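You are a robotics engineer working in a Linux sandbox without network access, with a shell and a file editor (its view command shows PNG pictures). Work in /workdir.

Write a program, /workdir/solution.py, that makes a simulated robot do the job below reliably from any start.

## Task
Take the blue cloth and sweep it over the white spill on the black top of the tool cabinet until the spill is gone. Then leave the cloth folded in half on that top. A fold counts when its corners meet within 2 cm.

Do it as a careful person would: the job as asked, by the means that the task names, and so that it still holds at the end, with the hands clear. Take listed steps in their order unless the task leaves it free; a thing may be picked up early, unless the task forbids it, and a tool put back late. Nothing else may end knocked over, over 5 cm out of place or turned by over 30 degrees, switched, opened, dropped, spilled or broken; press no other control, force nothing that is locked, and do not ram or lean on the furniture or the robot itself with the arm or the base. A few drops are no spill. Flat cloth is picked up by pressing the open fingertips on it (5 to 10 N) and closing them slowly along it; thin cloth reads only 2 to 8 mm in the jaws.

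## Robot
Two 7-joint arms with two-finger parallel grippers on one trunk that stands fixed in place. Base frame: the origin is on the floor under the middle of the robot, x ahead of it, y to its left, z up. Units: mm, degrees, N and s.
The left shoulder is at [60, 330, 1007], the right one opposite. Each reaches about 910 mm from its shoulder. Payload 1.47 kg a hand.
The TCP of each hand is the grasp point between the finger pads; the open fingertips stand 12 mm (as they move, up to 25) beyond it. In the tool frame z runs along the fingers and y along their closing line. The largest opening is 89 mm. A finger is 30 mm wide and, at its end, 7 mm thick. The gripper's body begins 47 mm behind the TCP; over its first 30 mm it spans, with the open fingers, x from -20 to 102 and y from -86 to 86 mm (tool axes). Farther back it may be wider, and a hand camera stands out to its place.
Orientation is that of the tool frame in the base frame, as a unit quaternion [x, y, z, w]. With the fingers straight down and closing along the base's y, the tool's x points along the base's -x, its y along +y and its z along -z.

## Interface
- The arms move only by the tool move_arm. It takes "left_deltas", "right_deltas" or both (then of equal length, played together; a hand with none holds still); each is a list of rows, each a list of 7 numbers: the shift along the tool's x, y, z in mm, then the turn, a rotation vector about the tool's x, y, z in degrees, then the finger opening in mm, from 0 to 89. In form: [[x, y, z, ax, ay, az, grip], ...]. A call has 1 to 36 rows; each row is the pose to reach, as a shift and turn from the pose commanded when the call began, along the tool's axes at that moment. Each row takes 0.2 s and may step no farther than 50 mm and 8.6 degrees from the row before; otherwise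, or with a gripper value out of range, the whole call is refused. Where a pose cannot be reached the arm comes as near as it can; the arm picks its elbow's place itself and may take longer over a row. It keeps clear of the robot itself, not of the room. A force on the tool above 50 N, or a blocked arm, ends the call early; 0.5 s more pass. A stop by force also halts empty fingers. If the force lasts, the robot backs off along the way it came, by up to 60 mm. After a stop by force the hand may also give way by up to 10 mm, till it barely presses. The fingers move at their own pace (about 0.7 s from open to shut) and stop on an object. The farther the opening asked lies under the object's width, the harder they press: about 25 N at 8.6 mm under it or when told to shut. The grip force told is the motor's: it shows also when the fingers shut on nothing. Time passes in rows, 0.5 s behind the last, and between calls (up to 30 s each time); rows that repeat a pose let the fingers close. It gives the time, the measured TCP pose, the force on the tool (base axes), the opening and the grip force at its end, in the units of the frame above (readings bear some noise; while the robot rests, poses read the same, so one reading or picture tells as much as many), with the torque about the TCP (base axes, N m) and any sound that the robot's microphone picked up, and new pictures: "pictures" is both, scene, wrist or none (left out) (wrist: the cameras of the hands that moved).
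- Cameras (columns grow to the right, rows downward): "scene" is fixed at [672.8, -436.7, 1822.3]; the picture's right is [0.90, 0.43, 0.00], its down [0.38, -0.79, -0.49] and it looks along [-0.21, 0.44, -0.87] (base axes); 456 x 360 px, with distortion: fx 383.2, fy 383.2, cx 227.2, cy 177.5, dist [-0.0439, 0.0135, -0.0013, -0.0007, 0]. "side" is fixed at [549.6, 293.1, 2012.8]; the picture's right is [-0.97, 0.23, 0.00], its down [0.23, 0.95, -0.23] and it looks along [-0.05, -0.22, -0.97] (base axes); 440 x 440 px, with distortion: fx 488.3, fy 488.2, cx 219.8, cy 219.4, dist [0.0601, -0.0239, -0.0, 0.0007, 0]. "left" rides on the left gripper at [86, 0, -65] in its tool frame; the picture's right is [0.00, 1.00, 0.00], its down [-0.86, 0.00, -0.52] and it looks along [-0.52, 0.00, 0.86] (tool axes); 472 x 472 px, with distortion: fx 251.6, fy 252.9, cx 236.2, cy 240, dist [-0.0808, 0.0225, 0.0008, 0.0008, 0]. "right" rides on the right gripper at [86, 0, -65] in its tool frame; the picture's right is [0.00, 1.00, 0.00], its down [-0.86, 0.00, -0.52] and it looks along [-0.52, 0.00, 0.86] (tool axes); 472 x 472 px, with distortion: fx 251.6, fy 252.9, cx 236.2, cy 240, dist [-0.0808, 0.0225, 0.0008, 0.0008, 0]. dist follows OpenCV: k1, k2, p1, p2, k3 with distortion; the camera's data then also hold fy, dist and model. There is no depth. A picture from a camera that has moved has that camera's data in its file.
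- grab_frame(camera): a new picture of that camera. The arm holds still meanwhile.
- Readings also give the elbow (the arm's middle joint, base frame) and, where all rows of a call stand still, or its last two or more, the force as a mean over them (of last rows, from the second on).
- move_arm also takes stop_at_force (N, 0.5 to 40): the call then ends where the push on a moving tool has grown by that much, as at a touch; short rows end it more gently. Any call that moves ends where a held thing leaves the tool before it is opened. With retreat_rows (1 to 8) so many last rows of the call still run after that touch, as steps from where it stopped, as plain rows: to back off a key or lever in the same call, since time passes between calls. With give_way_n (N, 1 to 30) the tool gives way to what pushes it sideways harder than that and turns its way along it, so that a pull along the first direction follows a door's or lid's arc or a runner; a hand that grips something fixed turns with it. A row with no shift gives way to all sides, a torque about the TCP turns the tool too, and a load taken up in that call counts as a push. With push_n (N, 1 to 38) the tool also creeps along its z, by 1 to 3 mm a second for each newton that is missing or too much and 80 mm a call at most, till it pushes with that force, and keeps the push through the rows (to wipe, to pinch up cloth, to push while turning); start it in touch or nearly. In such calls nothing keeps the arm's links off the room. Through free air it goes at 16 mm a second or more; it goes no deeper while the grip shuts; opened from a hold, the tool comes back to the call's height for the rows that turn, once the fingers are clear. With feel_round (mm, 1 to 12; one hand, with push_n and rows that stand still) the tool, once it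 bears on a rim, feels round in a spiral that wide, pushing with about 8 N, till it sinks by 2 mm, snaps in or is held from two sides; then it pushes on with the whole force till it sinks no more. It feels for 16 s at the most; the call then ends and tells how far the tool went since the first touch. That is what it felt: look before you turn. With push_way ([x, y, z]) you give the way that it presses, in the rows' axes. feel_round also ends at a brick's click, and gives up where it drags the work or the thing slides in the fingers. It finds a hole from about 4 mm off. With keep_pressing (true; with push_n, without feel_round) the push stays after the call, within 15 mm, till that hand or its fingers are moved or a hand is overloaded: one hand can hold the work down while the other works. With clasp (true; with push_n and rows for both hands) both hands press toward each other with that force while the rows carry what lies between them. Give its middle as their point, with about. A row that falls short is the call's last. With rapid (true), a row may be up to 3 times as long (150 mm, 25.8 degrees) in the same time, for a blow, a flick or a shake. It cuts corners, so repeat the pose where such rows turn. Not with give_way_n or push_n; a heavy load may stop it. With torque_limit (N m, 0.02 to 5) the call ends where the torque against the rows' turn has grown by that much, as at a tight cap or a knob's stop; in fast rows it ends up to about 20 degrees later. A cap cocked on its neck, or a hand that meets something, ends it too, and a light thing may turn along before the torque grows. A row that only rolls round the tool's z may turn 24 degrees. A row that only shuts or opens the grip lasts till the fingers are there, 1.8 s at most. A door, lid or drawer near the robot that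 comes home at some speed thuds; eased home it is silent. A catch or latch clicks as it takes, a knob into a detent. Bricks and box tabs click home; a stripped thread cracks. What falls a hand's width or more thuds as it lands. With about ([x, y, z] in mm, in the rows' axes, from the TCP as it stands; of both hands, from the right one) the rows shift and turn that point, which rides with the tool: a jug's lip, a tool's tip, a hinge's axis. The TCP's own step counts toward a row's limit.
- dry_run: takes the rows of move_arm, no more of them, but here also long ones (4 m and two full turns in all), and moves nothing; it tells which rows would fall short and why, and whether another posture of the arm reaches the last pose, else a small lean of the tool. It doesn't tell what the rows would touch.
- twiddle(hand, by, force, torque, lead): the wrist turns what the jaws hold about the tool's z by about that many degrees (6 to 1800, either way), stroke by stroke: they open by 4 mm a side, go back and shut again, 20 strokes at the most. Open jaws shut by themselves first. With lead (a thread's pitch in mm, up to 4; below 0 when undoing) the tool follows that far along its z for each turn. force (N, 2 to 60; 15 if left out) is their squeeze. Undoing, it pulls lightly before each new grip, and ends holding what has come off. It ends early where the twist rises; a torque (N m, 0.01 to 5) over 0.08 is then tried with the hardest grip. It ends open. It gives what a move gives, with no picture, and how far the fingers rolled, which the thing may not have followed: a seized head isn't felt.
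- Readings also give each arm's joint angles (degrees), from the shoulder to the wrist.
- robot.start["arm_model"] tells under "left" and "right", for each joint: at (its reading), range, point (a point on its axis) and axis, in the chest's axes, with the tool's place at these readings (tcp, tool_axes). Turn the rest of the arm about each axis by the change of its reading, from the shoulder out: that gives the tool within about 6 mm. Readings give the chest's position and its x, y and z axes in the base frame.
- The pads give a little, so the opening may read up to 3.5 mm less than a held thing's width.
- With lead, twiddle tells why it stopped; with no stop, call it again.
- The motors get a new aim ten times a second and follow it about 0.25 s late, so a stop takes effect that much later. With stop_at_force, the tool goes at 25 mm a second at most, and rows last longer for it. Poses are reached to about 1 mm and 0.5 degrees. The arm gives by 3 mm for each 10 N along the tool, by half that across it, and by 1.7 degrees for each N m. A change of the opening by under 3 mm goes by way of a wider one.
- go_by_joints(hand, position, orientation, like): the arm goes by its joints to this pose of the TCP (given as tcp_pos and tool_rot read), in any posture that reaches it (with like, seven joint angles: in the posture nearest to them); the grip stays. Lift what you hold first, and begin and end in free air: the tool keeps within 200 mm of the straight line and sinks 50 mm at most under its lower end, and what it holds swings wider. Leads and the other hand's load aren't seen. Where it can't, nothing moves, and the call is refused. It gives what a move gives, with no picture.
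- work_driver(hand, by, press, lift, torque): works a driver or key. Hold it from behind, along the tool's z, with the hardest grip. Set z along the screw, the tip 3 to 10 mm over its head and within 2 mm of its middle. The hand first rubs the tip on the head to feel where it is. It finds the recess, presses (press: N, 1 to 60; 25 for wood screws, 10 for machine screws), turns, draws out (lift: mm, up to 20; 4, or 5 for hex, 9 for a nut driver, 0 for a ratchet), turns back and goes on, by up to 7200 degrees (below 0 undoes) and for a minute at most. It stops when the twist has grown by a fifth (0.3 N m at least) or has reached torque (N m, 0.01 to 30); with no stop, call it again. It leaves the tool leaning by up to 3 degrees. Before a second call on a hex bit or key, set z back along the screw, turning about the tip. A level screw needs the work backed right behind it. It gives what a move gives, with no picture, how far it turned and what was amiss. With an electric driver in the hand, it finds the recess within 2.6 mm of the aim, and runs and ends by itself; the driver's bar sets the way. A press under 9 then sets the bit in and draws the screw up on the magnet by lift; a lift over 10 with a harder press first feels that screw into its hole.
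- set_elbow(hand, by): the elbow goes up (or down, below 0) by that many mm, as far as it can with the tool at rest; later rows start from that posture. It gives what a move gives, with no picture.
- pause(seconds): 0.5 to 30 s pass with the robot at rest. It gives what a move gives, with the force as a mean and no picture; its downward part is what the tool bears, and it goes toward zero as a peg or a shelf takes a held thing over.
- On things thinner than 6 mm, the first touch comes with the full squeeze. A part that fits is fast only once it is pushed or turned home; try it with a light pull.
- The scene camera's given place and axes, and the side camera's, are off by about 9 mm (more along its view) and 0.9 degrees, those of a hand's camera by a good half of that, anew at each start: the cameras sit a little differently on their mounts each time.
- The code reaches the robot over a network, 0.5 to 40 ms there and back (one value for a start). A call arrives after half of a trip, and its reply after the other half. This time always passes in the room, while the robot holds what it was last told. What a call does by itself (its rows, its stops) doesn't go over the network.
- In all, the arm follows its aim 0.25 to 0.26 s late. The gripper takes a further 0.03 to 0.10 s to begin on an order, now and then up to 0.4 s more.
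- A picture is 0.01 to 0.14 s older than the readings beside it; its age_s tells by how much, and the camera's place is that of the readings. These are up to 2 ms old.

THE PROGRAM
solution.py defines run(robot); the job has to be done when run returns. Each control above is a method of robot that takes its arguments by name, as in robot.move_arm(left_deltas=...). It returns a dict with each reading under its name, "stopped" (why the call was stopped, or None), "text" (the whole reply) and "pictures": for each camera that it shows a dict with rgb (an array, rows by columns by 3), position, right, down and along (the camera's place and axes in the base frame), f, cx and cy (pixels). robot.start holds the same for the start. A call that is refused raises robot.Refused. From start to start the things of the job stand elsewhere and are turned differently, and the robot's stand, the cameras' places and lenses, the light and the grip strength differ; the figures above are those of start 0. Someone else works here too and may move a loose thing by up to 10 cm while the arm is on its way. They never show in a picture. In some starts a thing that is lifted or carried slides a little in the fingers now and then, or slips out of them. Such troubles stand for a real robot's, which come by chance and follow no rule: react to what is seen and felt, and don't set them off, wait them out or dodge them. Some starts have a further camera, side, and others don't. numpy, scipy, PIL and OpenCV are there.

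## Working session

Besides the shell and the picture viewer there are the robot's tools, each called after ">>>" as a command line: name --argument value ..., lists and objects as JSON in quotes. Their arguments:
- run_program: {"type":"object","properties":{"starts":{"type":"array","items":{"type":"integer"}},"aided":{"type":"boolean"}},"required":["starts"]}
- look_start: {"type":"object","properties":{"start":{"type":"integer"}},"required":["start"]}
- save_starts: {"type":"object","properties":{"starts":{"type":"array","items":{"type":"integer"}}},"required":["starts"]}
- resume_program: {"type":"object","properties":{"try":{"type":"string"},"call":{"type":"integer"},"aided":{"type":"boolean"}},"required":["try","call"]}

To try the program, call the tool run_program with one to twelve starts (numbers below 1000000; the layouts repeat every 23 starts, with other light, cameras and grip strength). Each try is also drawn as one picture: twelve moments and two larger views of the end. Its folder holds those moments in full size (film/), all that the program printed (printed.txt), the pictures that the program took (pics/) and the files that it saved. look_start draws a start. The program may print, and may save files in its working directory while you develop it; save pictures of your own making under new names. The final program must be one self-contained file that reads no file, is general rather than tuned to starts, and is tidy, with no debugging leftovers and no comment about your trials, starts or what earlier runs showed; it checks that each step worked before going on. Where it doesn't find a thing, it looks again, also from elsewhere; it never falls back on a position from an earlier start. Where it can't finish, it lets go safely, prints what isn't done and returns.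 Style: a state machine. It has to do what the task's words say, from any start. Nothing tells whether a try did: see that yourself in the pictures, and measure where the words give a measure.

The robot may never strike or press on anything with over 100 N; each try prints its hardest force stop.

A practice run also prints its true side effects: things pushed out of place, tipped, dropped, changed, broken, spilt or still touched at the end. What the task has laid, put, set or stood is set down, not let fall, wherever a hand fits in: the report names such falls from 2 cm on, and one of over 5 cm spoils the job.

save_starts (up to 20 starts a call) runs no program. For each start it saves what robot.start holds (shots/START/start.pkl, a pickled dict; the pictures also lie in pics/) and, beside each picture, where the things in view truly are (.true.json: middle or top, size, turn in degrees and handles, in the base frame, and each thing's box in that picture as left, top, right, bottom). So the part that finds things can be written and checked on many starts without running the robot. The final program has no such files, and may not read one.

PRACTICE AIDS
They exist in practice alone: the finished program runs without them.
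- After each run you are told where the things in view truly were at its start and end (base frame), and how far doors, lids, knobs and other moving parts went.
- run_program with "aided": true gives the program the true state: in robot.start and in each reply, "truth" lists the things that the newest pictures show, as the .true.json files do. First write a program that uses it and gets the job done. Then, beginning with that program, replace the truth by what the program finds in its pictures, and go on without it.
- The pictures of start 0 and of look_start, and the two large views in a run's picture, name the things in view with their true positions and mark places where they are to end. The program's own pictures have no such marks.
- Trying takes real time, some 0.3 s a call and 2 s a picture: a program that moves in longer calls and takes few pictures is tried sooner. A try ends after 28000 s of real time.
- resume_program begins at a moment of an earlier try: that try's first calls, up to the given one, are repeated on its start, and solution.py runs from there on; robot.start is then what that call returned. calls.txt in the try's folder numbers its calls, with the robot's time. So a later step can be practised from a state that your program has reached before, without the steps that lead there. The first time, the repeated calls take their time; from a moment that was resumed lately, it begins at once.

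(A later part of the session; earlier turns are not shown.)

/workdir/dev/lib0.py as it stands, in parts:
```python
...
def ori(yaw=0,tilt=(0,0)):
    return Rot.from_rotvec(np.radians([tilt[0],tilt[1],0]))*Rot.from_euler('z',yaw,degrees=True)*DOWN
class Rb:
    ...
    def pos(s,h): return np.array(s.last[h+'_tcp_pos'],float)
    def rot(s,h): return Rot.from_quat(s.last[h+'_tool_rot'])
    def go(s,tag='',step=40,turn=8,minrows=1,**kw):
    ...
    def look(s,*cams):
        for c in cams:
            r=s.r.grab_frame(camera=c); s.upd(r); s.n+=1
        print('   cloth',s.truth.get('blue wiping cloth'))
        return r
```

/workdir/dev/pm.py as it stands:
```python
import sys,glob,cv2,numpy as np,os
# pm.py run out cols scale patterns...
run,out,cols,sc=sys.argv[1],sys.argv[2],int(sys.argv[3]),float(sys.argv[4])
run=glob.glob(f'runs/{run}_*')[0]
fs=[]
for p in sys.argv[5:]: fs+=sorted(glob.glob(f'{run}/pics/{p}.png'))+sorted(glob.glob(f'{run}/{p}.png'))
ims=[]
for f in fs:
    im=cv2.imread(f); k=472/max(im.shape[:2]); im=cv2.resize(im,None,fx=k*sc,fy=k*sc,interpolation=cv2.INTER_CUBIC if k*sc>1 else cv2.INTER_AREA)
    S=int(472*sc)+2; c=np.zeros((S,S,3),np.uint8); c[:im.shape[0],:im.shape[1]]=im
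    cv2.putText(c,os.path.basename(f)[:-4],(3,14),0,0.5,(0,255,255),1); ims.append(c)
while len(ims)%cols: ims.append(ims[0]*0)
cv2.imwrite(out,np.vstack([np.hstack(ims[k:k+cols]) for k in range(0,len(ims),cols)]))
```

```bash
cd /workdir; cat runs/004_start0/printed.txt | grep -v '^left_\|^chest\|^right_' | sed "s/'corners.*'top_z/ top_z/; s/'name': 'blue wiping cloth', //" | head -30; python3 dev/pm.py 004 dev/m1.png 5 0.8 '0[0-9][1-9]_left' '0[1-9]0_left' '0[1-9]?_right' '0[1-9]?_scene'; cat runs/004_start0/calls.txt | tr '\n' ';'
```

```text
[1] right away t=1.1 right p=[329.0, -299.6, 1220.5] want=[ 330. -300. 1220.] F=[-0.1, -0.6, -0.4] w=89.1 gf=0.1 stop=None
[2] above t=4.4 left p=[541.1, -65.9, 999.7] want=[ 542.  -67. 1000.] F=[0.7, 0.0, 0.1] w=39.4 gf=0.0 stop=None
[3] touch t=6.0 left p=[541.6, -67.6, 988.5] want=[542. -67. 960.] F=[0.8, 0.0, 1.7] w=39.4 gf=0.7 stop=stopped in row 5 (left hand): the force on the tool changed by as much as was asked; the commanded pose now lies on the row's line, as far along as the tool got
[4] press t=7.1 left p=[541.2, -67.2, 987.3] want=[541.6 -67.6 988.5] F=[-0.8, 1.0, 5.5] w=39.4 gf=0.7 stop=None
[5] pinch t=15.4 left p=[541.9, -67.0, 988.1] want=[541.2 -67.2 987.3] F=[0.3, -0.3, 7.2] w=7.5 gf=5.4 stop=None
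time_s: 15.4
left joints allow a turn about the tool's z of: [30.0, -340.0]
   cloth {'centre': [543.0, -66.0, 965.0],  top_z': 988.0, 'own_corners': [[447.0, 36.0, 963.0], [436.0, -155.0, 963.0], [640.0, -157.0, 963.0], [638.0, 30.0, 964.0]], 'lies_open': 0.88}
[7] wipe t=23.2 left p=[551.5, 190.1, 988.2] want=[551.  190.  988.1] F=[0.9, -0.2, 5.7] w=7.0 gf=5.1 stop=None
[8] wipe t=26.5 left p=[519.2, 11.5, 988.3] want=[520.   10.  988.1] F=[0.9, 2.5, 5.7] w=7.0 gf=4.4 stop=None
time_s: 26.5
left joints allow a turn about the tool's z of: [30.0, -350.0]
   cloth {'centre': [520.0, 15.0, 966.0],  top_z': 989.0, 'own_corners': [[421.0, 109.0, 981.0], [415.0, -77.0, 963.0], [624.0, -69.0, 963.0], [610.0, 115.0, 964.0]], 'lies_open': 0.85}
[11] spread t=28.9 left p=[518.2, 9.6, 986.5] want=[519.2  11.5 988.3] F=[0.7, 0.2, 4.3] w=44.6 gf=0.2 stop=None
   cloth {'centre': [519.0, 8.0, 964.0],  top_z': 976.0, 'own_corners': [[418.0, 113.0, 966.0], [412.0, -92.0, 963.0], [621.0, -90.0, 963.0], [613.0, 115.0, 964.0]], 'lies_open': 0.97}
[13] lift t=31.8 left p=[518.0, 89.6, 1163.0] want=[ 518.2   89.6 1166.5] F=[-0.2, 1.2, -0.4] w=88.3 gf=0.1 stop=None
   cloth {'centre': [519.0, 8.0, 964.0],  top_z': 976.0, 'own_corners': [[418.0, 114.0, 965.0], [412.0, -92.0, 963.0], [621.0, -91.0, 963.0], [613.0, 115.0, 964.0]], 'lies_open': 0.97}
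[16] above t=34.3 left p=[517.4, -83.5, 998.8] want=[ 516.5  -83.5 1000. ] F=[-0.5, 0.5, -0.2] w=35.7 gf=0.0 stop=None
[17] touch t=36.0 left p=[516.3, -84.0, 988.3] want=[516.5 -83.5 960. ] F=[0.7, 0.8, 1.9] w=35.7 gf=0.3 stop=stopped in row 6 (left hand): the force on the tool changed by as much as was asked; the commanded pose now lies on the row's line, as far along as the tool got
[18] press t=37.1 left p=[516.0, -83.7, 987.6] want=[516.3 -84.  988.3] F=[-0.4, -0.5, 5.2] w=36.5 gf=0.5 stop=None
   cloth {'centre': [519.0, 8.0, 964.0],  top_z': 976.0, 'own_corners': [[418.0, 114.0, 965.0], [412.0, -92.0, 963.0], [620.0, -91.0, 963.0], [613.0, 115.0, 964.0]], 'lies_open': 0.97}
[20] pinch t=45.4 left p=[517.0, -82.4, 988.0] want=[516.  -83.7 987.6] F=[-0.7, 0.7, 7.0] w=8.7 gf=9.8 stop=None
   cloth {'centre': [519.0, 0.0, 964.0],  top_z': 973.0, 'own_corners': [[415.0, 106.0, 963.0], [418.0, -102.0, 963.0], [617.0, -101.0, 963.0], [617.0, 106.0, 964.0]], 'lies_open': 0.97}
[22] arc t=48.5 left p=[515.6, 9.7, 1065.6] want=[ 516.    11.5 1070.4] F=[0.2, -0.6, -0.8] w=8.5 gf=9.2 stop=None
   cloth {'centre': [518.0, 24.0, 984.0],  top_z': 1050.0, 'own_corners': [[415.0, 107.0, 963.0], [484.0, -42.0, 1000.0], [550.0, -44.0, 992.0], [617.0, 106.0, 964.0]], 'lies_open': 0.63}
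[25] arc t=50.9 left p=[516.4, 101.6, 998.6] want=[515.6 102.5 998. ] F=[0.2, -0.1, 0.1] w=8.5 gf=9.3 stop=None
   cloth {'centre': [519.0, 66.0, 969.0],  top_z': 1005.0, 'own_corners': [[415.0, 107.0, 963.0], [421.0, 123.0, 991.0], [608.0, 91.0, 1005.0], [617.0, 107.0, 964.0]], 'lies_open': 0.46}
[28] open t=52.9 left p=[516.4, 101.9, 998.3] want=[516.4 101.6 998.6] F=[-0.2, 0.5, 0.0] w=40.4 gf=0.1 stop=None
   cloth {'centre': [519.0, 68.0, 968.0],  top_z': 993.0, 'own_corners': [[415.0, 107.0, 963.0], [418.0, 131.0, 967.0], [618.0, 126.0, 973.0], [617.0, 107.0, 963.0]], 'lies_open': 0.53}
[30] lift t=55.7 left p=[513.7, 51.8, 1178.9] want=[ 516.4   51.9 1178.3] F=[-0.2, 0.4, 0.3] w=88.9 gf=0.0 stop=None
1 1.1 s move_arm;2 4.4 s move_arm;3 6.0 s move_arm;4 7.1 s move_arm;5 15.4 s move_arm;6 15.4 s grab_frame;7 23.2 s move_arm;8 26.5 s move_arm;9 26.5 s grab_frame;10 26.5 s grab_frame;11 28.9 s move_arm;12 28.9 s grab_frame;13 31.8 s move_arm;14 31.8 s grab_frame;15 31.8 s grab_frame;16 34.3 s move_arm;17 36.0 s move_arm;18 37.1 s move_arm;19 37.1 s grab_frame;20 45.4 s move_arm;21 45.4 s grab_frame;22 48.5 s move_arm;23 48.5 s grab_frame;24 48.6 s grab_frame;25 50.9 s move_arm;26 50.9 s grab_frame;27 50.9 s grab_frame;28 52.9 s move_arm;29 52.9 s grab_frame;30 55.7 s move_arm;31 55.7 s grab_frame;32 55.7 s grab_frame;
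```

View /workdir/dev/m1.png

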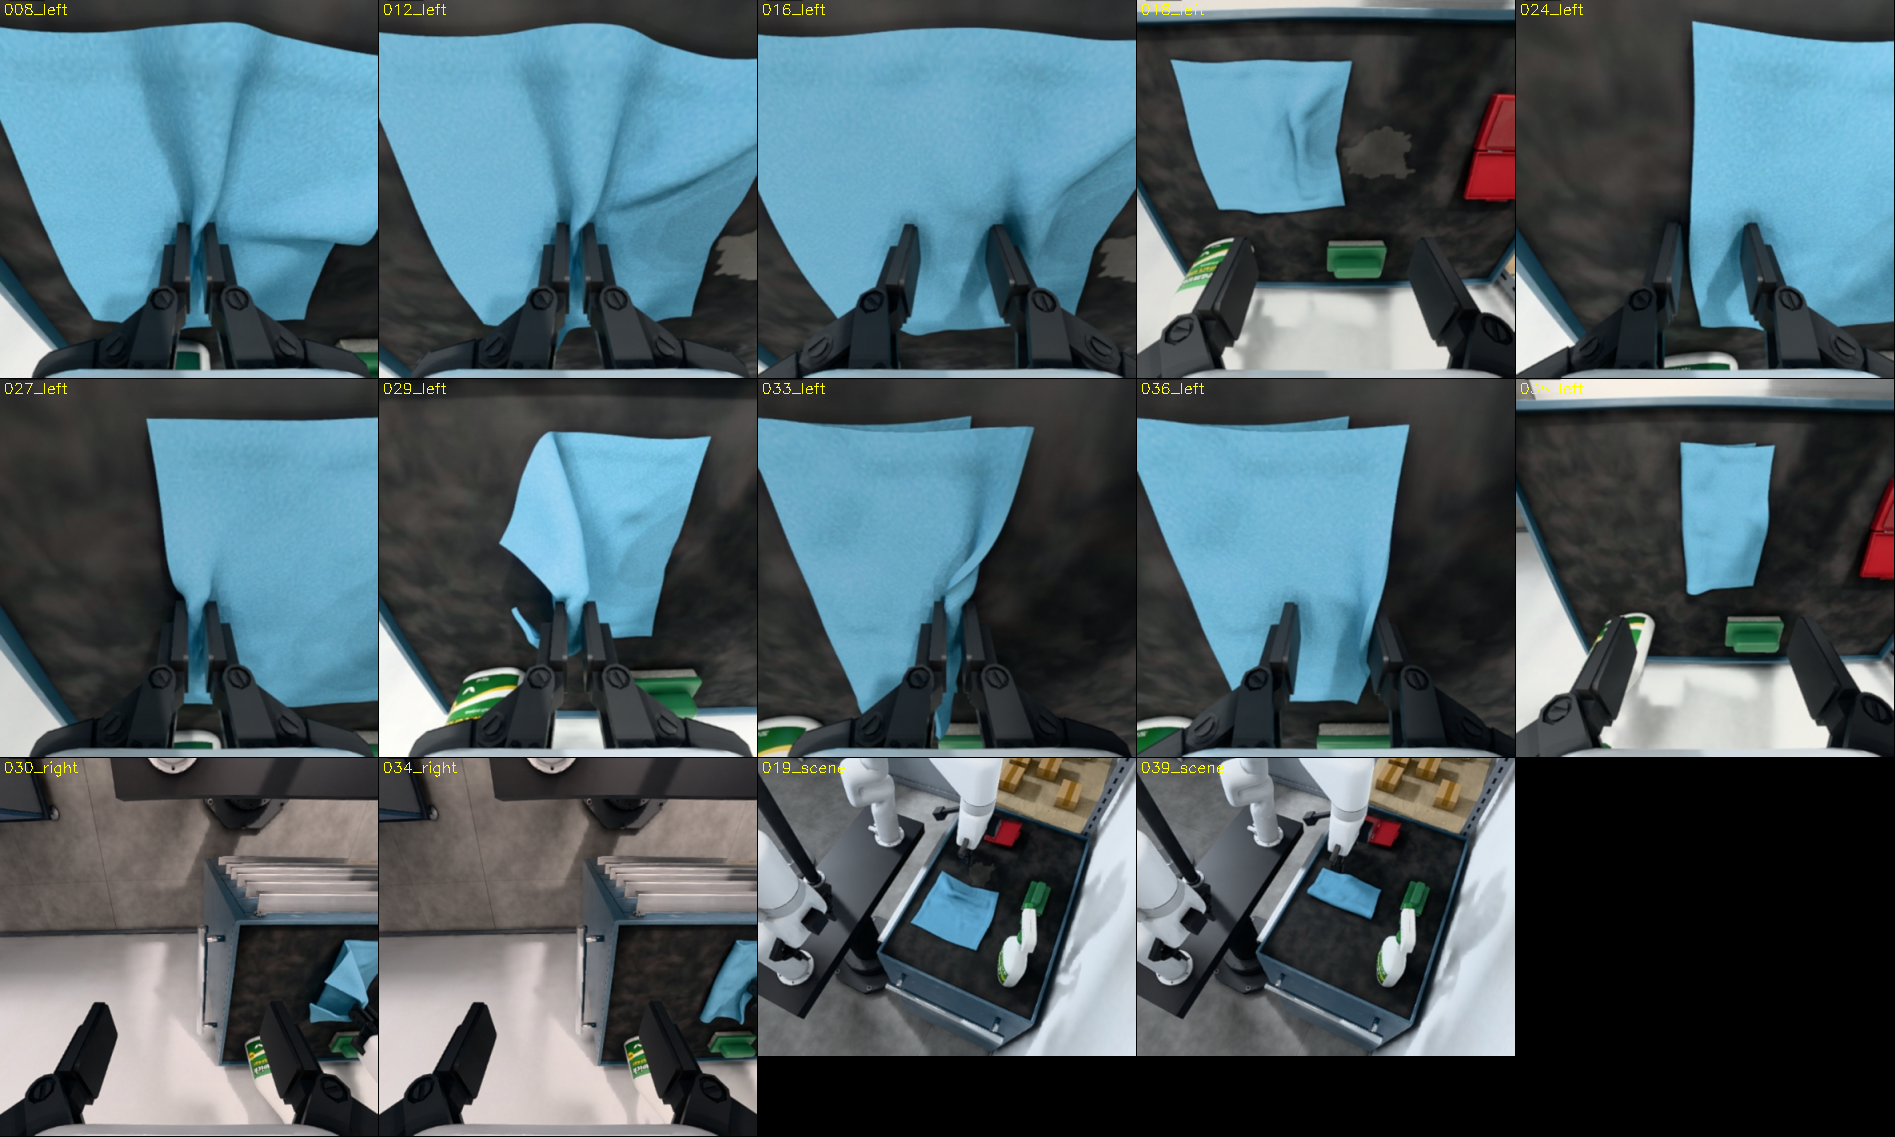

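```bash
cd /workdir; python3 -c "
import cv2,numpy as np
r='runs/004_start0/pics/'
ims=[cv2.imread(r+f) for f in ('000_left.png','018_left.png','038_left.png')]
ims=[cv2.resize(np.clip(i*3.0,0,255).astype(np.uint8),None,fx=1.35,fy=1.35) for i in ims]
cv2.imwrite('dev/m1.png',np.hstack(ims))
import pickle
for i in range(12):
  d=pickle.load(open(f'shots/{i}/start.pkl','rb'))
  print(i,[(c,p['f'],p['fy'],p['cx'],p['cy']) for c,p in d['pictures'].items() if c!='right'])
"; cat runs/004_start0/pics/038_left.json
```

```text
0 [('scene', 383.2, 383.2, 227.2, 177.5), ('left', 251.6, 252.9, 236.2, 240.0), ('side', 488.3, 488.2, 219.8, 219.4)]
1 [('scene', 463.9, 463.8, 227.2, 177.5), ('left', 251.6, 252.9, 236.2, 240.0), ('side', 446.7, 446.6, 219.8, 219.4)]
2 [('scene', 390.3, 390.2, 227.2, 177.5), ('left', 251.6, 252.9, 236.2, 240.0), ('side', 456.3, 456.2, 219.8, 219.4)]
3 [('scene', 458.2, 458.1, 227.2, 177.5), ('left', 251.6, 252.9, 236.2, 240.0), ('side', 447.5, 447.5, 219.8, 219.4)]
4 [('scene', 408.6, 408.5, 227.2, 177.5), ('left', 251.6, 252.9, 236.2, 240.0), ('side', 452.1, 452.0, 219.8, 219.4)]
5 [('scene', 411.5, 411.4, 227.2, 177.5), ('left', 251.6, 252.9, 236.2, 240.0), ('side', 493.1, 493.0, 219.8, 219.4)]
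6 [('scene', 451.5, 451.4, 227.2, 177.5), ('left', 251.6, 252.9, 236.2, 240.0), ('side', 461.0, 460.9, 219.8, 219.4)]
7 [('scene', 449.1, 449.0, 227.2, 177.5), ('left', 251.6, 252.9, 236.2, 240.0), ('side', 439.3, 439.2, 219.8, 219.4)]
8 [('scene', 382.2, 382.2, 227.2, 177.5), ('left', 251.6, 252.9, 236.2, 240.0), ('side', 483.0, 482.9, 219.8, 219.4)]
9 [('scene', 382.1, 382.1, 227.2, 177.5), ('left', 251.6, 252.9, 236.2, 240.0), ('side', 495.1, 495.0, 219.8, 219.4)]
10 [('scene', 463.9, 463.8, 227.2, 177.5), ('left', 251.6, 252.9, 236.2, 240.0), ('side', 457.4, 457.3, 219.8, 219.4)]
11 [('scene', 377.7, 377.7, 227.2, 177.5), ('left', 251.6, 252.9, 236.2, 240.0), ('side', 423.4, 423.3, 219.8, 219.4)]
{"position": [427.7, 51.8, 1244.9], "right": [-0.0013, 1.0, -0.0077], "down": [0.8567, 0.0051, 0.5159], "along": [0.5159, -0.0059, -0.8567], "f": 251.6, "cx": 236.2, "cy": 240.0, "fy": 252.9, "dist": [-0.0808, 0.0225, 0.0008, 0.0008, 0], "model": "radial", "age_s": 0.113}
```

View /workdir/dev/m1.png

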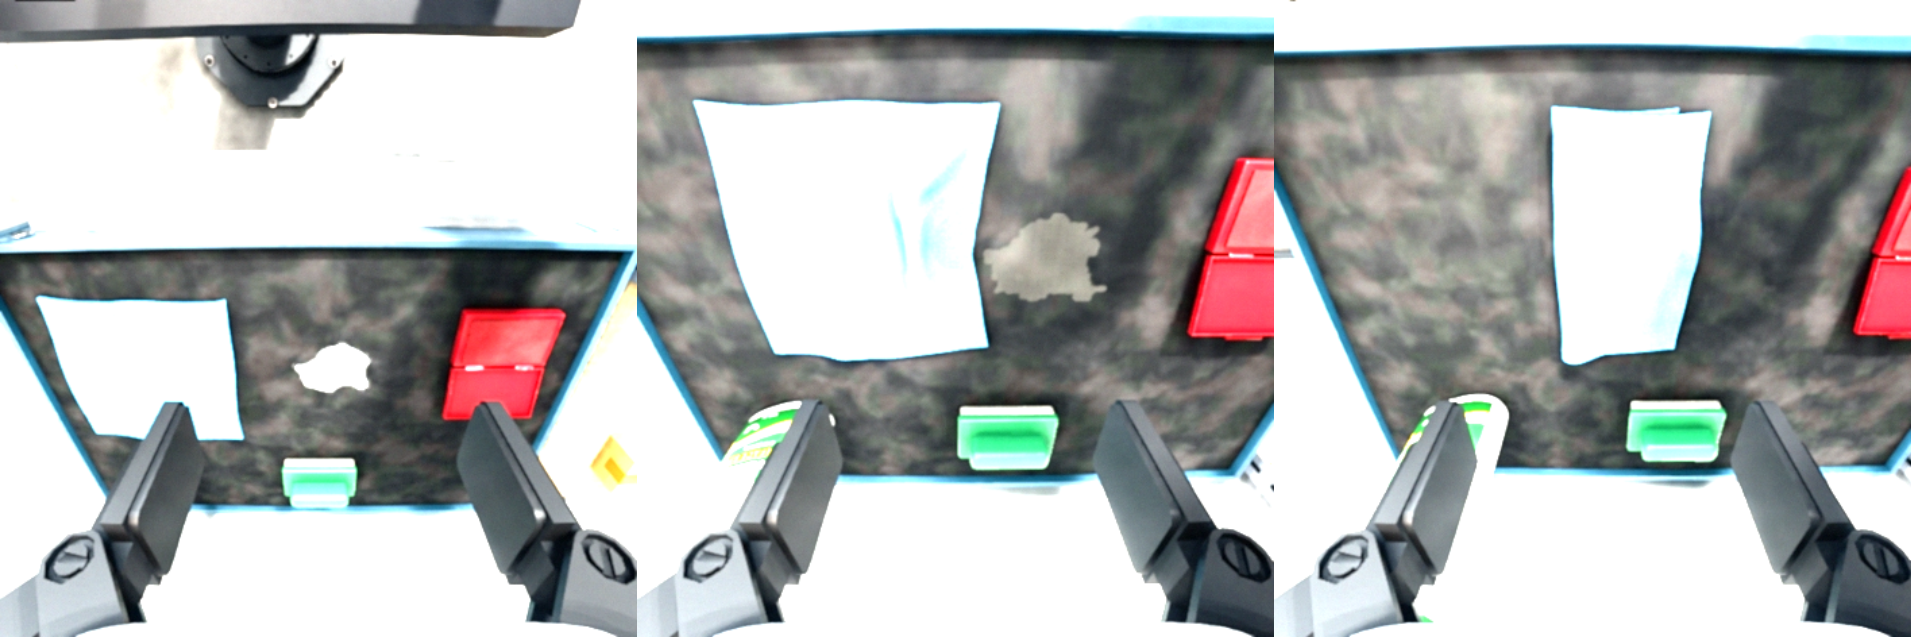

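```bash
cd /workdir; python3 - <<'E'
s=open('dev/lib0.py').read()
s=s.replace("DOWN=","_f=open('log.txt','w')\ndef print(*a):\n    _f.write(' '.join(str(x) for x in a)+'\\n'); _f.flush()\nDOWN=",1)
s=s.replace("print('   cloth',s.truth.get('blue wiping cloth'))","s.cl()")
s+='''    def cl(s,tag=''):
        t=s.truth.get('blue wiping cloth'); print('   cloth',tag,np.array(t['own_corners']).astype(int).tolist(),t['top_z'],t['lies_open'])
'''
open('dev/lib0.py','w').write(s)
E
cat > dev/e1.py <<'E'
def run(robot):
    b=Rb(robot)
    b.go('r',right=([400,-230,1150],ori(45),None))
    p=b.pos('left'); R0=b.rot('left'); u=np.array([0,1,0.]); D=166
    def arc(a,H,tl):
        t=a/180
        R=Rot.from_euler('x',-tl*t,degrees=True)*R0
        tip=p-[0,0,25]+u*D/2*(1-np.cos(np.radians(a)))+[0,0,H*np.sin(np.radians(a))+10*t]
        return (tip-R.apply([0,0,25]),R,0)
    for H,tl in ((78,0),(50,0),(95,0),(78,40),(30,0)):
        print('VAR',H,tl)
        for a in range(30,181,30):
            b.go('arc',left=[arc(a-k,H,tl) for k in (20,10,0)],step=20)
            if a in (90,180): b.look('right')
            else: b.cl(a)
        b.go('back',left=[arc(a,78,tl) for a in range(170,-1,-10)],step=20); b.cl('back')
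E
cat dev/lib0.py dev/e1.py > solution.py
```

```text
(no output)
```

>>> resume_program --try "runs/004_start0" --call 21 --aided true

```text
start 0: the program ran to its end; ended at 105 s after 46 calls; force stops 0; side effects: wiping cloth is still touched; picture: runs/005_start0/film.png
truly, at the start (base frame, mm): blue wiping cloth middle [542.0, -67.0, 963.0], its own corners [[437.0, 42.0, 963.0], [432.0, -165.0, 963.0], [641.0, -172.0, 963.0], [646.0, 35.0, 964.0]], 100% lying open; tool cabinet top top [600.0, 120.0, 960.0], turned -90.0 degrees; red ink pad middle [484.0, 350.0, 967.0], turned -90.0 degrees; top tool cabinet drawer middle [501.0, 120.0, 872.0], slid to 0.0 (shut 0.0, open 375.0); ink pad lid middle [557.0, 350.0, 974.0], turned to 170.0 degrees (shut 0.0, open 170.0); spray bottle trigger middle [707.0, -66.0, 1185.0], turned to -0.0 degrees (shut 0.0, open 20.0); spray bottle middle [720.0, -100.0, 1095.0], turned -70.0 degrees; felt cleaning block middle [725.0, 140.0, 986.0], turned -90.0 degrees
truly, at the end (base frame, mm): blue wiping cloth middle [519.0, 0.0, 965.0], its own corners [[413.0, 104.0, 963.0], [471.0, -68.0, 962.0], [566.0, -71.0, 964.0], [619.0, 103.0, 964.0]], 91% lying open; tool cabinet top top [600.0, 120.0, 960.0], turned -90.0 degrees; spray bottle middle [720.0, -100.0, 1095.0], turned -70.0 degrees; top tool cabinet drawer middle [501.0, 120.0, 872.0], slid to 0.0 (shut 0.0, open 375.0); spray bottle trigger middle [707.0, -66.0, 1185.0], turned to -0.0 degrees (shut 0.0, open 20.0); second tool cabinet drawer middle [501.0, 120.0, 779.0], slid to 0.0 (shut 0.0, open 375.0); felt cleaning block middle [725.0, 140.0, 986.0], turned -90.0 degrees; third tool cabinet drawer middle [501.0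, 120.0, 685.0], slid to 0.0 (shut 0.0, open 375.0); red ink pad middle [484.0, 350.0, 967.0], turned -90.0 degrees; ink pad lid middle [557.0, 350.0, 974.0], turned to 170.0 degrees (shut 0.0, open 170.0); fourth tool cabinet drawer middle [501.0, 120.0, 592.0], slid to 0.0 (shut 0.0, open 375.0)
truly, parts that move: top tool cabinet drawer slides from 0 (shut) to 375 (open) mm: 0 at the start, 0 to 0 on the way, 0 at the end; ink pad lid turns from 0 (shut) to 170 (open) degrees: 170 at the start, 170 to 170 on the way, 170 at the end; spray bottle trigger turns from 0 (shut) to 20 (open) degrees: -0 at the start, -0 to -0 on the way, -0 at the end; second tool cabinet drawer slides from 0 (shut) to 375 (open) mm: 0 at the start, 0 to 0 on the way, 0 at the end; third tool cabinet drawer slides from 0 (shut) to 375 (open) mm: 0 at the start, 0 to 0 on the way, 0 at the end; fourth tool cabinet drawer slides from 0 (shut) to 375 (open) mm: 0 at the start, 0 to 0 on the way, 0 at the end
```

```bash
cd /workdir; ls runs/005_start0; grep -v '^\[' runs/005_start0/log.txt; python3 dev/pm.py 005 dev/m1.png 5 0.7 '0[3-9]?_right' '1??_right'
```

```text
calls.txt
film
film.png
log.txt
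pics
printed.txt
solution.py
VAR 78 0
   cloth 30 [[415, 106, 963], [432, -100, 963], [601, -99, 963], [618, 105, 964]] 1008.0 0.92
   cloth 60 [[415, 106, 963], [476, -74, 976], [569, -79, 978], [617, 105, 964]] 1043.0 0.77
   cloth  [[415, 106, 963], [484, -49, 1001], [554, -53, 997], [617, 105, 964]] 1056.0 0.65
   cloth 120 [[415, 106, 963], [467, -8, 996], [578, -14, 1001], [617, 106, 964]] 1046.0 0.5
   cloth 150 [[415, 106, 964], [467, 17, 982], [575, 10, 985], [617, 106, 964]] 1020.0 0.44
   cloth  [[415, 106, 964], [459, 32, 983], [579, 21, 990], [617, 106, 964]] 993.0 0.44
   cloth back [[414, 105, 963], [466, -81, 963], [572, -80, 963], [617, 106, 964]] 979.0 0.9
VAR 50 0
   cloth 30 [[415, 106, 963], [466, -80, 963], [571, -80, 963], [617, 106, 964]] 997.0 0.88
   cloth 60 [[415, 106, 963], [464, -76, 966], [570, -77, 963], [617, 106, 964]] 1019.0 0.79
   cloth  [[415, 106, 963], [470, -51, 986], [554, -43, 967], [617, 106, 964]] 1029.0 0.69
   cloth 120 [[415, 106, 963], [419, 25, 1008], [559, -14, 972], [617, 106, 964]] 1024.0 0.54
   cloth 150 [[415, 106, 963], [418, 80, 1007], [570, 2, 978], [617, 106, 964]] 1007.0 0.48
   cloth  [[415, 106, 963], [423, 102, 996], [601, 50, 1009], [617, 106, 964]] 1009.0 0.48
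   cloth back [[414, 105, 963], [458, -84, 963], [566, -71, 964], [617, 105, 964]] 980.0 0.9
VAR 95 0
   cloth 30 [[414, 103, 963], [461, -86, 963], [564, -69, 963], [618, 105, 964]] 1020.0 0.85
   cloth 60 [[414, 103, 964], [477, -64, 992], [555, -62, 986], [619, 101, 964]] 1058.0 0.73
   cloth  [[414, 104, 964], [453, -19, 1011], [555, -32, 1004], [619, 102, 964]] 1072.0 0.57
   cloth 120 [[414, 105, 964], [440, 22, 1006], [575, 3, 998], [619, 103, 964]] 1060.0 0.46
   cloth 150 [[414, 105, 963], [425, 71, 992], [606, 39, 996], [619, 103, 964]] 1030.0 0.44
   cloth  [[413, 105, 963], [449, 133, 976], [605, 109, 993], [619, 103, 964]] 993.0 0.47
   cloth back [[413, 105, 963], [469, -75, 963], [566, -76, 964], [619, 102, 964]] 980.0 0.91
VAR 78 40
   cloth 30 [[413, 104, 963], [471, -73, 963], [568, -75, 963], [619, 103, 964]] 1013.0 0.87
   cloth 60 [[413, 104, 963], [481, -61, 977], [558, -61, 973], [619, 103, 964]] 1043.0 0.75
   cloth  [[413, 104, 963], [480, -38, 1003], [554, -35, 992], [619, 103, 964]] 1057.0 0.63
   cloth 120 [[413, 105, 964], [432, 32, 1002], [584, -3, 1000], [619, 103, 964]] 1049.0 0.49
   cloth 150 [[413, 105, 963], [448, 118, 977], [614, 52, 1010], [619, 103, 964]] 1021.0 0.48
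   cloth  [[413, 105, 963], [451, 119, 978], [610, 101, 988], [619, 103, 964]] 990.0 0.48
   cloth back [[413, 104, 963], [460, -86, 963], [564, -71, 964], [619, 103, 964]] 980.0 0.91
VAR 30 0
   cloth 30 [[413, 104, 963], [461, -86, 963], [564, -70, 964], [619, 103, 964]] 992.0 0.89
   cloth 60 [[413, 104, 963], [452, -86, 963], [563, -68, 963], [619, 103, 964]] 1003.0 0.83
   cloth  [[413, 104, 963], [440, -57, 1003], [568, -60, 963], [619, 103, 964]] 1012.0 0.72
   cloth 120 [[413, 104, 963], [419, 19, 1003], [590, -15, 979], [619, 103, 964]] 1009.0 0.56
   cloth 150 [[413, 105, 963], [418, 58, 1007], [603, 26, 999], [619, 103, 964]] 1007.0 0.49
   cloth  [[413, 105, 963], [424, 77, 1007], [604, 45, 1006], [619, 103, 964]] 1007.0 0.49
   cloth back [[413, 104, 963], [471, -68, 962], [566, -71, 964], [619, 103, 964]] 980.0 0.91
```

View /workdir/dev/m1.png

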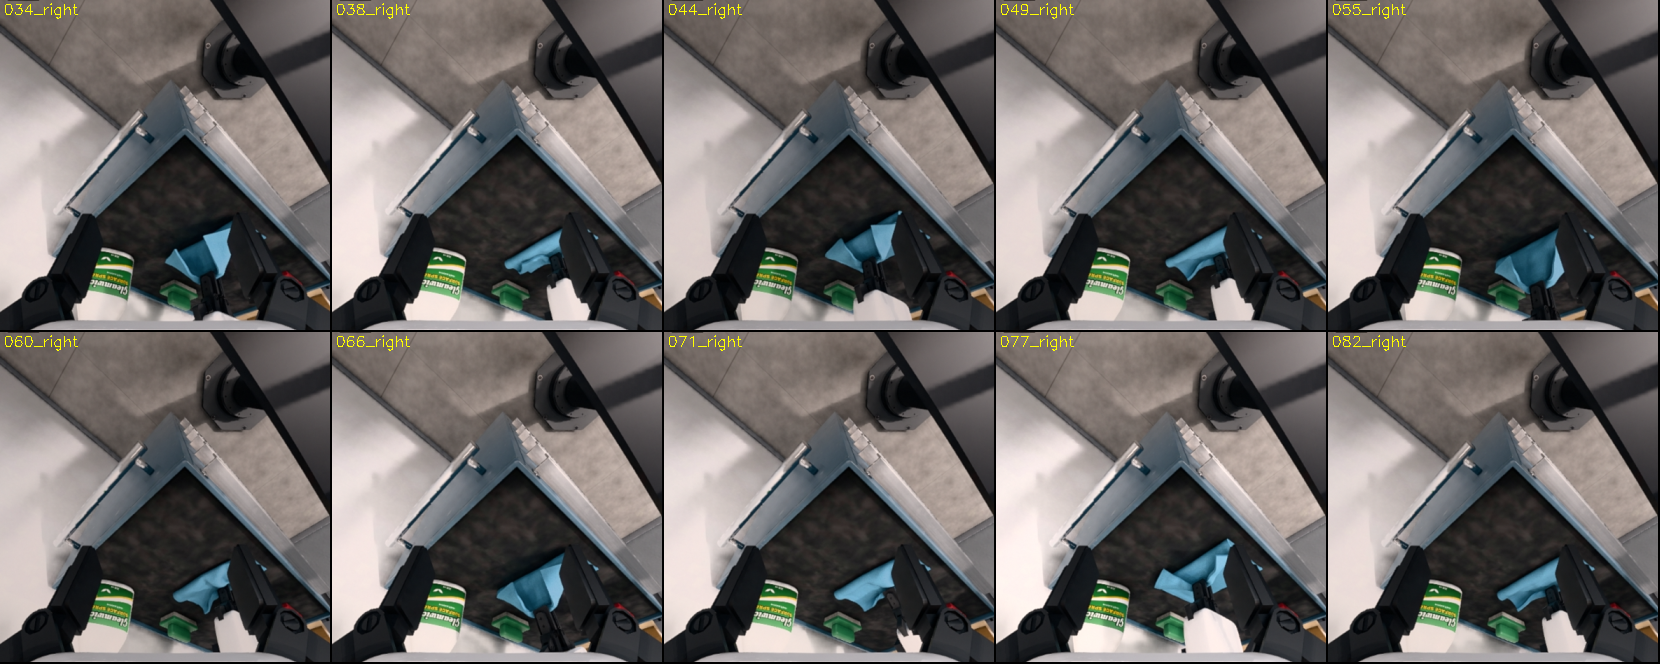

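```bash
cd /workdir; cat > dev/e1.py <<'E'
def run(robot):
    b=Rb(robot)
    b.go('r',right=([360,-200,1160],ori(0),36),left=([360,200,1160],ori(0),36))
    r=robot.move_arm(left_deltas=[[0,0,0,0,0,-22.5*k,36] for k in range(1,13)],right_deltas=[[0,0,0,0,0,22.5*k,36] for k in range(1,13)]); b.last=r; print(r['text'])
    C=np.array(b.truth['blue wiping cloth']['own_corners']); 
    NL,NR,FR,FL=C
    v=(NL-NR); v[2]=0; v/=np.linalg.norm(v); u=np.array([v[1],-v[0],0]); yaw=np.degrees(np.arctan2(u[1],u[0]))
    RL,RR=ori(yaw-90),ori(yaw+90)
    ins=24
    PL=NL-v*ins+u*8; PR=NR+v*ins+u*8
    Z=lambda p,z:np.array([p[0],p[1],z])
    r=b.go('above',left=(Z(PL,1060),RL,36),right=(Z(PR,1060),RR,36)); print(r['text'])
    r=robot.dry_run(left_deltas=[[-5*k,0,0,0,0,0,36] for k in range(1,9)],right_deltas=[[-5*k,0,0,0,0,0,36] for k in range(1,9)]); print(r)
    b.look('left','right','side','scene')
    r=b.go('above',left=(Z(PL,996),RL,36),right=(Z(PR,996),RR,36))
    r=b.go('touch',left=(Z(PL,970),RL,36),right=(Z(PR,970),RR,36),stop_at_force=3,step=4)
    N=(None,None,None)
    r=b.go('press',left=N,right=N,push_n=7,minrows=3)
    r=b.go('pinch',left=(None,None,0),right=(None,None,0),push_n=7,minrows=8); print(r['text'])
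    b.look('left','right')
    pl,pr=b.pos('left'),b.pos('right'); D=168
    def arc(p,R0,a,H,tl):
        t=a/180
        R=Rot.from_euler('y',-tl*t,degrees=True)*R0
        tip=p-[0,0,25]+u*D/2*(1-np.cos(np.radians(a)))+[0,0,H*np.sin(np.radians(a))+10*t]
        return (tip-R.apply([0,0,25]),R,0)
    H,tl=72,12
    for a in range(30,181,30):
        r=b.go('arc',left=[arc(pl,RL,a-k,H,tl) for k in (20,10,0)],right=[arc(pr,RR,a-k,H,tl) for k in (20,10,0)],step=20)
        if a in (90,180): b.look('right','left')
        else: b.cl(a)
    print(r['text'])
    b.look('side','scene')
    b.go('open',left=(None,None,36),right=(None,None,36),minrows=4); b.look('left','right')
    pl,pr=b.pos('left'),b.pos('right')
    b.go('up',left=[(pl+[0,0,40],None,None),([560,160,1150],RL,None)],right=[(pr+[0,0,40],None,None),([540,-60,1150],RR,None)]); b.look('left','right')
E
cat dev/lib0.py dev/e1.py > solution.py
```

```text
(no output)
```

>>> resume_program --try "runs/004_start0" --call 15 --aided true

```text
start 0: the program ran to its end; ended at 64 s after 32 calls; force stops 0; side effects: none; picture: runs/006_start0/film.png
truly, at the start (base frame, mm): blue wiping cloth middle [542.0, -67.0, 963.0], its own corners [[437.0, 42.0, 963.0], [432.0, -165.0, 963.0], [641.0, -172.0, 963.0], [646.0, 35.0, 964.0]], 100% lying open; tool cabinet top top [600.0, 120.0, 960.0], turned -90.0 degrees; red ink pad middle [484.0, 350.0, 967.0], turned -90.0 degrees; top tool cabinet drawer middle [501.0, 120.0, 872.0], slid to 0.0 (shut 0.0, open 375.0); ink pad lid middle [557.0, 350.0, 974.0], turned to 170.0 degrees (shut 0.0, open 170.0); spray bottle trigger middle [707.0, -66.0, 1185.0], turned to -0.0 degrees (shut 0.0, open 20.0); spray bottle middle [720.0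, -100.0, 1095.0], turned -70.0 degrees; felt cleaning block middle [725.0, 140.0, 986.0], turned -90.0 degrees
truly, at the end (base frame, mm): blue wiping cloth middle [558.0, 2.0, 967.0], its own corners [[619.0, 106.0, 971.0], [610.0, -100.0, 976.0], [592.0, -102.0, 963.0], [604.0, 105.0, 963.0]], 52% lying open; tool cabinet top top [600.0, 120.0, 960.0], turned -90.0 degrees; spray bottle trigger middle [707.0, -66.0, 1185.0], turned to -0.0 degrees (shut 0.0, open 20.0); spray bottle middle [720.0, -100.0, 1095.0], turned -70.0 degrees; felt cleaning block middle [725.0, 140.0, 986.0], turned -90.0 degrees; ink pad lid middle [557.0, 350.0, 974.0], turned to 170.0 degrees (shut 0.0, open 170.0); red ink pad middle [484.0, 350.0, 967.0], turned -90.0 degrees; top tool cabinet drawer middle [501.0, 120.0, 872.0], slid to 0.0 (shut 0.0, open 375.0)
truly, parts that move: top tool cabinet drawer slides from 0 (shut) to 375 (open) mm: 0 at the start, 0 to 0 on the way, 0 at the end; ink pad lid turns from 0 (shut) to 170 (open) degrees: 170 at the start, 170 to 170 on the way, 170 at the end; spray bottle trigger turns from 0 (shut) to 20 (open) degrees: -0 at the start, -0 to -0 on the way, -0 at the end; second tool cabinet drawer slides from 0 (shut) to 375 (open) mm: 0 at the start, 0 to 0 on the way, 0 at the end; third tool cabinet drawer slides from 0 (shut) to 375 (open) mm: 0 at the start, 0 to 0 on the way, 0 at the end; fourth tool cabinet drawer slides from 0 (shut) to 375 (open) mm: 0 at the start, 0 to 0 on the way, 0 at the end
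```

```bash
cd /workdir; grep -v '_force\|_torque\|^chest\|_width\|_tcp_pos\|^time\|mean force' runs/006_start0/log.txt | cut -c1-900; python3 dev/pm.py 006 dev/m1.png 5 0.8 '0[2-9]?_left' '0[2-9]?_s*' '06?_right'
```

```text
[1] r t=33.4 left p=[359.0, 199.6, 1158.5] want=[ 360.  200. 1160.] F=[-0.2, 0.0, 0.7] w=36.0 gf=0.0 stop=None
[1] r t=33.4 right p=[360.0, -200.5, 1158.2] want=[ 360. -200. 1160.] F=[0.5, 0.2, 0.2] w=35.9 gf=0.1 stop=None
left_tool_rot: [0.708, 0.706, -0.001, 0.003]
left_joint angles: [-12.3, -29.8, 23.5, 110.0, 11.8, 97.3, 99.8]
left_elbow: [-35.9, 288.1, 1286.8]
right_tool_rot: [-0.705, 0.709, 0.0, -0.001]
right_joint angles: [14.0, -26.3, 6.5, 110.0, 2.8, 96.2, 110.4]
right_elbow: [-21.8, -343.3, 1294.6]
left joints allow a turn about the tool's z of: [300.0, -140.0]
right joints allow a turn about the tool's z of: [70.0, -360.0]
[2] above t=38.6 left p=[425.5, 90.8, 1060.2] want=[ 425.3   89.8 1060. ] F=[0.0, 0.0, 0.3] w=36.0 gf=0.0 stop=None
[2] above t=38.6 right p=[420.3, -67.4, 1061.7] want=[ 420.7  -68.2 1060. ] F=[-0.6, -1.0, -0.2] w=35.9 gf=0.0 stop=None
left_tool_rot: [0.718, 0.696, -0.001, -0.003]
left_joint angles: [-11.7, -10.8, 40.8, 110.1, 7.2, 78.6, 115.4]
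left_elbow: [54.6, 292.4, 1304.6]
right_tool_rot: [-0.7, 0.714, -0.002, 0.002]
right_joint angles: [16.8, -7.2, 18.1, 108.9, 2.1, 77.7, 125.5]
right_elbow: [64.0, -309.4, 1302.6]
left joints allow a turn about the tool's z of: [290.0, -60.0]
right joints allow a turn about the tool's z of: [50.0, -300.0]
{'stopped': None, 'text': 'every row is in reach', 'every row is in reach': '', 'truth': [{'name': 'blue wiping cloth', 'centre': [519.0, 8.0, 964.0], 'corners': [[621.0, -91.0, 963.0], [613.0, 115.0, 964.0], [418.0, 114.0, 965.0], [412.0, -92.0, 963.0]], 'top_z': 976.0, 'own_corners': [[418.0, 114.0, 965.0], [412.0, -92.0, 963.0], [621.0, -91.0, 963.0], [613.0, 115.0, 964.0]], 'lies_open': 0.97}, {'name': 'tool cabinet top', 'top': [600.0, 120.0, 960.0], 'size': [656.0, 436.0], 'yaw': -90.0}, {'name': 'top tool cabinet drawer', 'centre': [501.0, 120.0, 872.0], 'handles': [[338.0, 120.0, 912.0]], 'moves': 'slides', 'axis': [-1.0, 0.0, 0.0], 'now': 0.0, 'shut_open': [0.0, 375.0]}, {'name': 'red ink pad', 'centre': [484.0, 350.0, 967.0], 'size': [110.0, 70.0, 14.0], 'yaw': -90.0, 'tilt': 0, 'foot_top_z': [960.0, 974.0]}, {'name': 'second tool cabinet drawer', 'centre': [501.0, 120.0, 779.0
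   cloth  [[418, 114, 965], [412, -92, 963], [621, -91, 963], [613, 115, 964]] 976.0 0.97
[7] above t=39.8 left p=[424.7, 88.5, 995.0] want=[425.3  89.8 996. ] F=[-0.3, -0.1, -1.0] w=36.0 gf=0.0 stop=None
[7] above t=39.8 right p=[420.5, -70.0, 994.1] want=[420.7 -68.2 996. ] F=[0.8, 0.3, -0.4] w=35.9 gf=0.0 stop=None
[8] touch t=41.1 left p=[425.6, 88.2, 988.4] want=[425.3  89.8 970. ] F=[0.5, -0.4, 1.1] w=36.0 gf=0.1 stop=stopped in row 4 (right hand): the force on the tool changed by as much as was asked; the commanded pose now lies on the row's line, as far along as the tool got
[8] touch t=41.1 right p=[421.1, -67.6, 988.2] want=[420.7 -68.2 970. ] F=[0.3, -0.5, 2.0] w=35.9 gf=0.3 stop=stopped in row 4 (right hand): the force on the tool changed by as much as was asked; the commanded pose now lies on the row's line, as far along as the tool got
[9] press t=42.2 left p=[426.4, 88.1, 987.1] want=[425.6  88.2 988.4] F=[0.5, -0.1, 6.0] w=36.6 gf=1.1 stop=None
[9] press t=42.2 right p=[420.7, -67.6, 987.2] want=[421.1 -67.6 988.2] F=[0.1, -0.3, 6.1] w=36.0 gf=0.6 stop=None
[10] pinch t=50.5 left p=[426.7, 87.8, 988.0] want=[426.4  88.1 987.1] F=[1.1, 0.0, 6.5] w=6.5 gf=7.3 stop=None
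[10] pinch t=50.5 right p=[421.7, -67.6, 988.3] want=[420.7 -67.6 987.2] F=[0.9, -0.7, 7.3] w=4.7 gf=24.6 stop=None
left_tool_rot: [0.716, 0.698, 0.003, 0.003]
left_joint angles: [-10.8, -9.2, 42.0, 120.9, 6.5, 65.6, 116.8]
left_elbow: [58.1, 291.1, 1302.6]
right_tool_rot: [-0.694, 0.72, 0.002, 0.002]
right_joint angles: [16.6, -5.5, 18.5, 119.2, 2.2, 65.8, 126.2]
right_elbow: [74.0, -307.0, 1302.4]
left joints allow a turn about the tool's z of: [290.0, -60.0]
right joints allow a turn about the tool's z of: [50.0, -300.0]
   cloth  [[426, 114, 967], [417, -91, 964], [605, -100, 963], [611, 107, 964]] 975.0 0.94
[13] arc t=51.7 left p=[435.4, 88.9, 1021.0] want=[ 437.1   87.5 1025.7] F=[-0.1, -0.7, 0.4] w=4.3 gf=25.1 stop=None
[13] arc t=51.7 right p=[431.0, -68.2, 1022.3] want=[ 432.1  -67.9 1026. ] F=[0.3, 0.1, 0.3] w=4.4 gf=24.9 stop=None
   cloth 30 [[435, 114, 1001], [428, -92, 999], [603, -101, 963], [610, 106, 964]] 1007.0 0.87
[14] arc t=53.6 left p=[467.7, 86.2, 1054.2] want=[ 466.9   86.6 1053.6] F=[1.0, 0.4, 0.5] w=4.3 gf=25.0 stop=None
[14] arc t=53.6 right p=[462.1, -68.2, 1053.4] want=[ 461.9  -68.8 1053.9] F=[0.1, -0.2, -0.8] w=4.4 gf=24.7 stop=None
   cloth 60 [[469, 112, 1034], [460, -92, 1029], [603, -101, 963], [610, 106, 964]] 1038.0 0.73
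[15] arc t=54.8 left p=[508.6, 86.2, 1063.8] want=[ 508.1   85.4 1064.9] F=[1.0, 0.5, 0.3] w=4.3 gf=25.5 stop=None
[15] arc t=54.8 right p=[503.0, -69.6, 1065.6] want=[ 503.1  -70.  1065.2] F=[-0.6, 0.1, -0.8] w=4.4 gf=25.0 stop=None
   cloth  [[510, 112, 1044], [501, -93, 1042], [603, -101, 963], [610, 106, 964]] 1051.0 0.56
[18] arc t=56.8 left p=[547.8, 83.9, 1056.6] want=[ 549.2   84.1 1056.8] F=[0.5, -1.1, 0.3] w=4.3 gf=24.6 stop=None
[18] arc t=56.8 right p=[543.5, -71.7, 1055.6] want=[ 544.2  -71.3 1057.1] F=[0.3, -0.7, -0.6] w=4.4 gf=24.7 stop=None
   cloth 120 [[551, 110, 1037], [543, -95, 1032], [603, -101, 963], [610, 106, 964]] 1041.0 0.51
[19] arc t=58.0 left p=[580.6, 83.7, 1032.9] want=[ 579.    83.2 1032. ] F=[0.3, 0.8, -0.1] w=4.0 gf=25.4 stop=None
[19] arc t=58.0 right p=[575.2, -72.4, 1032.6] want=[ 574.   -72.2 1032.3] F=[-0.3, 0.1, 0.7] w=4.4 gf=24.9 stop=None
   cloth 150 [[584, 109, 1013], [575, -95, 1008], [603, -101, 963], [610, 106, 964]] 1018.0 0.48
[20] arc t=59.1 left p=[589.9, 81.9, 998.1] want=[589.4  82.9 997.5] F=[-0.1, 0.0, -0.6] w=4.0 gf=25.2 stop=None
[20] arc t=59.1 right p=[583.6, -73.4, 998.3] want=[584.4 -72.5 997.8] F=[0.5, -0.5, -0.5] w=4.4 gf=24.7 stop=None
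   cloth  [[595, 108, 978], [584, -96, 973], [600, -101, 963], [610, 106, 963]] 983.0 0.48
left_tool_rot: [0.714, 0.693, 0.074, 0.072]
left_joint angles: [-7.0, 16.4, 38.6, 98.0, -18.6, 59.8, 125.9]
left_elbow: [184.4, 312.7, 1277.1]
right_tool_rot: [-0.694, 0.712, -0.071, 0.077]
right_joint angles: [14.3, 13.1, 15.1, 99.1, -10.5, 58.0, 125.0]
right_elbow: [167.4, -289.7, 1281.1]
left joints allow a turn about the tool's z of: [320.0, -50.0]
right joints allow a turn about the tool's z of: [50.0, -330.0]
   cloth  [[595, 108, 978], [584, -96, 973], [600, -101, 963], [610, 106, 963]] 983.0 0.48
[25] open t=61.5 left p=[590.0, 82.1, 998.1] want=[589.9  81.9 998.1] F=[-0.6, 0.1, -0.5] w=35.7 gf=0.0 stop=None
[25] open t=61.5 right p=[583.5, -73.3, 998.2] want=[583.6 -73.4 998.3] F=[0.2, 0.3, 0.3] w=35.9 gf=0.0 stop=None
   cloth  [[611, 107, 980], [602, -98, 987], [592, -101, 963], [600, 106, 964]] 987.0 0.51
[28] up t=63.7 left p=[557.3, 158.7, 1148.1] want=[ 560.  160. 1150.] F=[0.3, -0.3, -0.4] w=35.7 gf=0.2 stop=None
[28] up t=63.7 right p=[540.2, -57.5, 1150.6] want=[ 540.  -60. 1150.] F=[-0.2, 0.1, 0.2] w=35.9 gf=0.1 stop=None
   cloth  [[619, 106, 971], [610, -100, 976], [592, -102, 963], [604, 105, 963]] 977.0 0.52
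```

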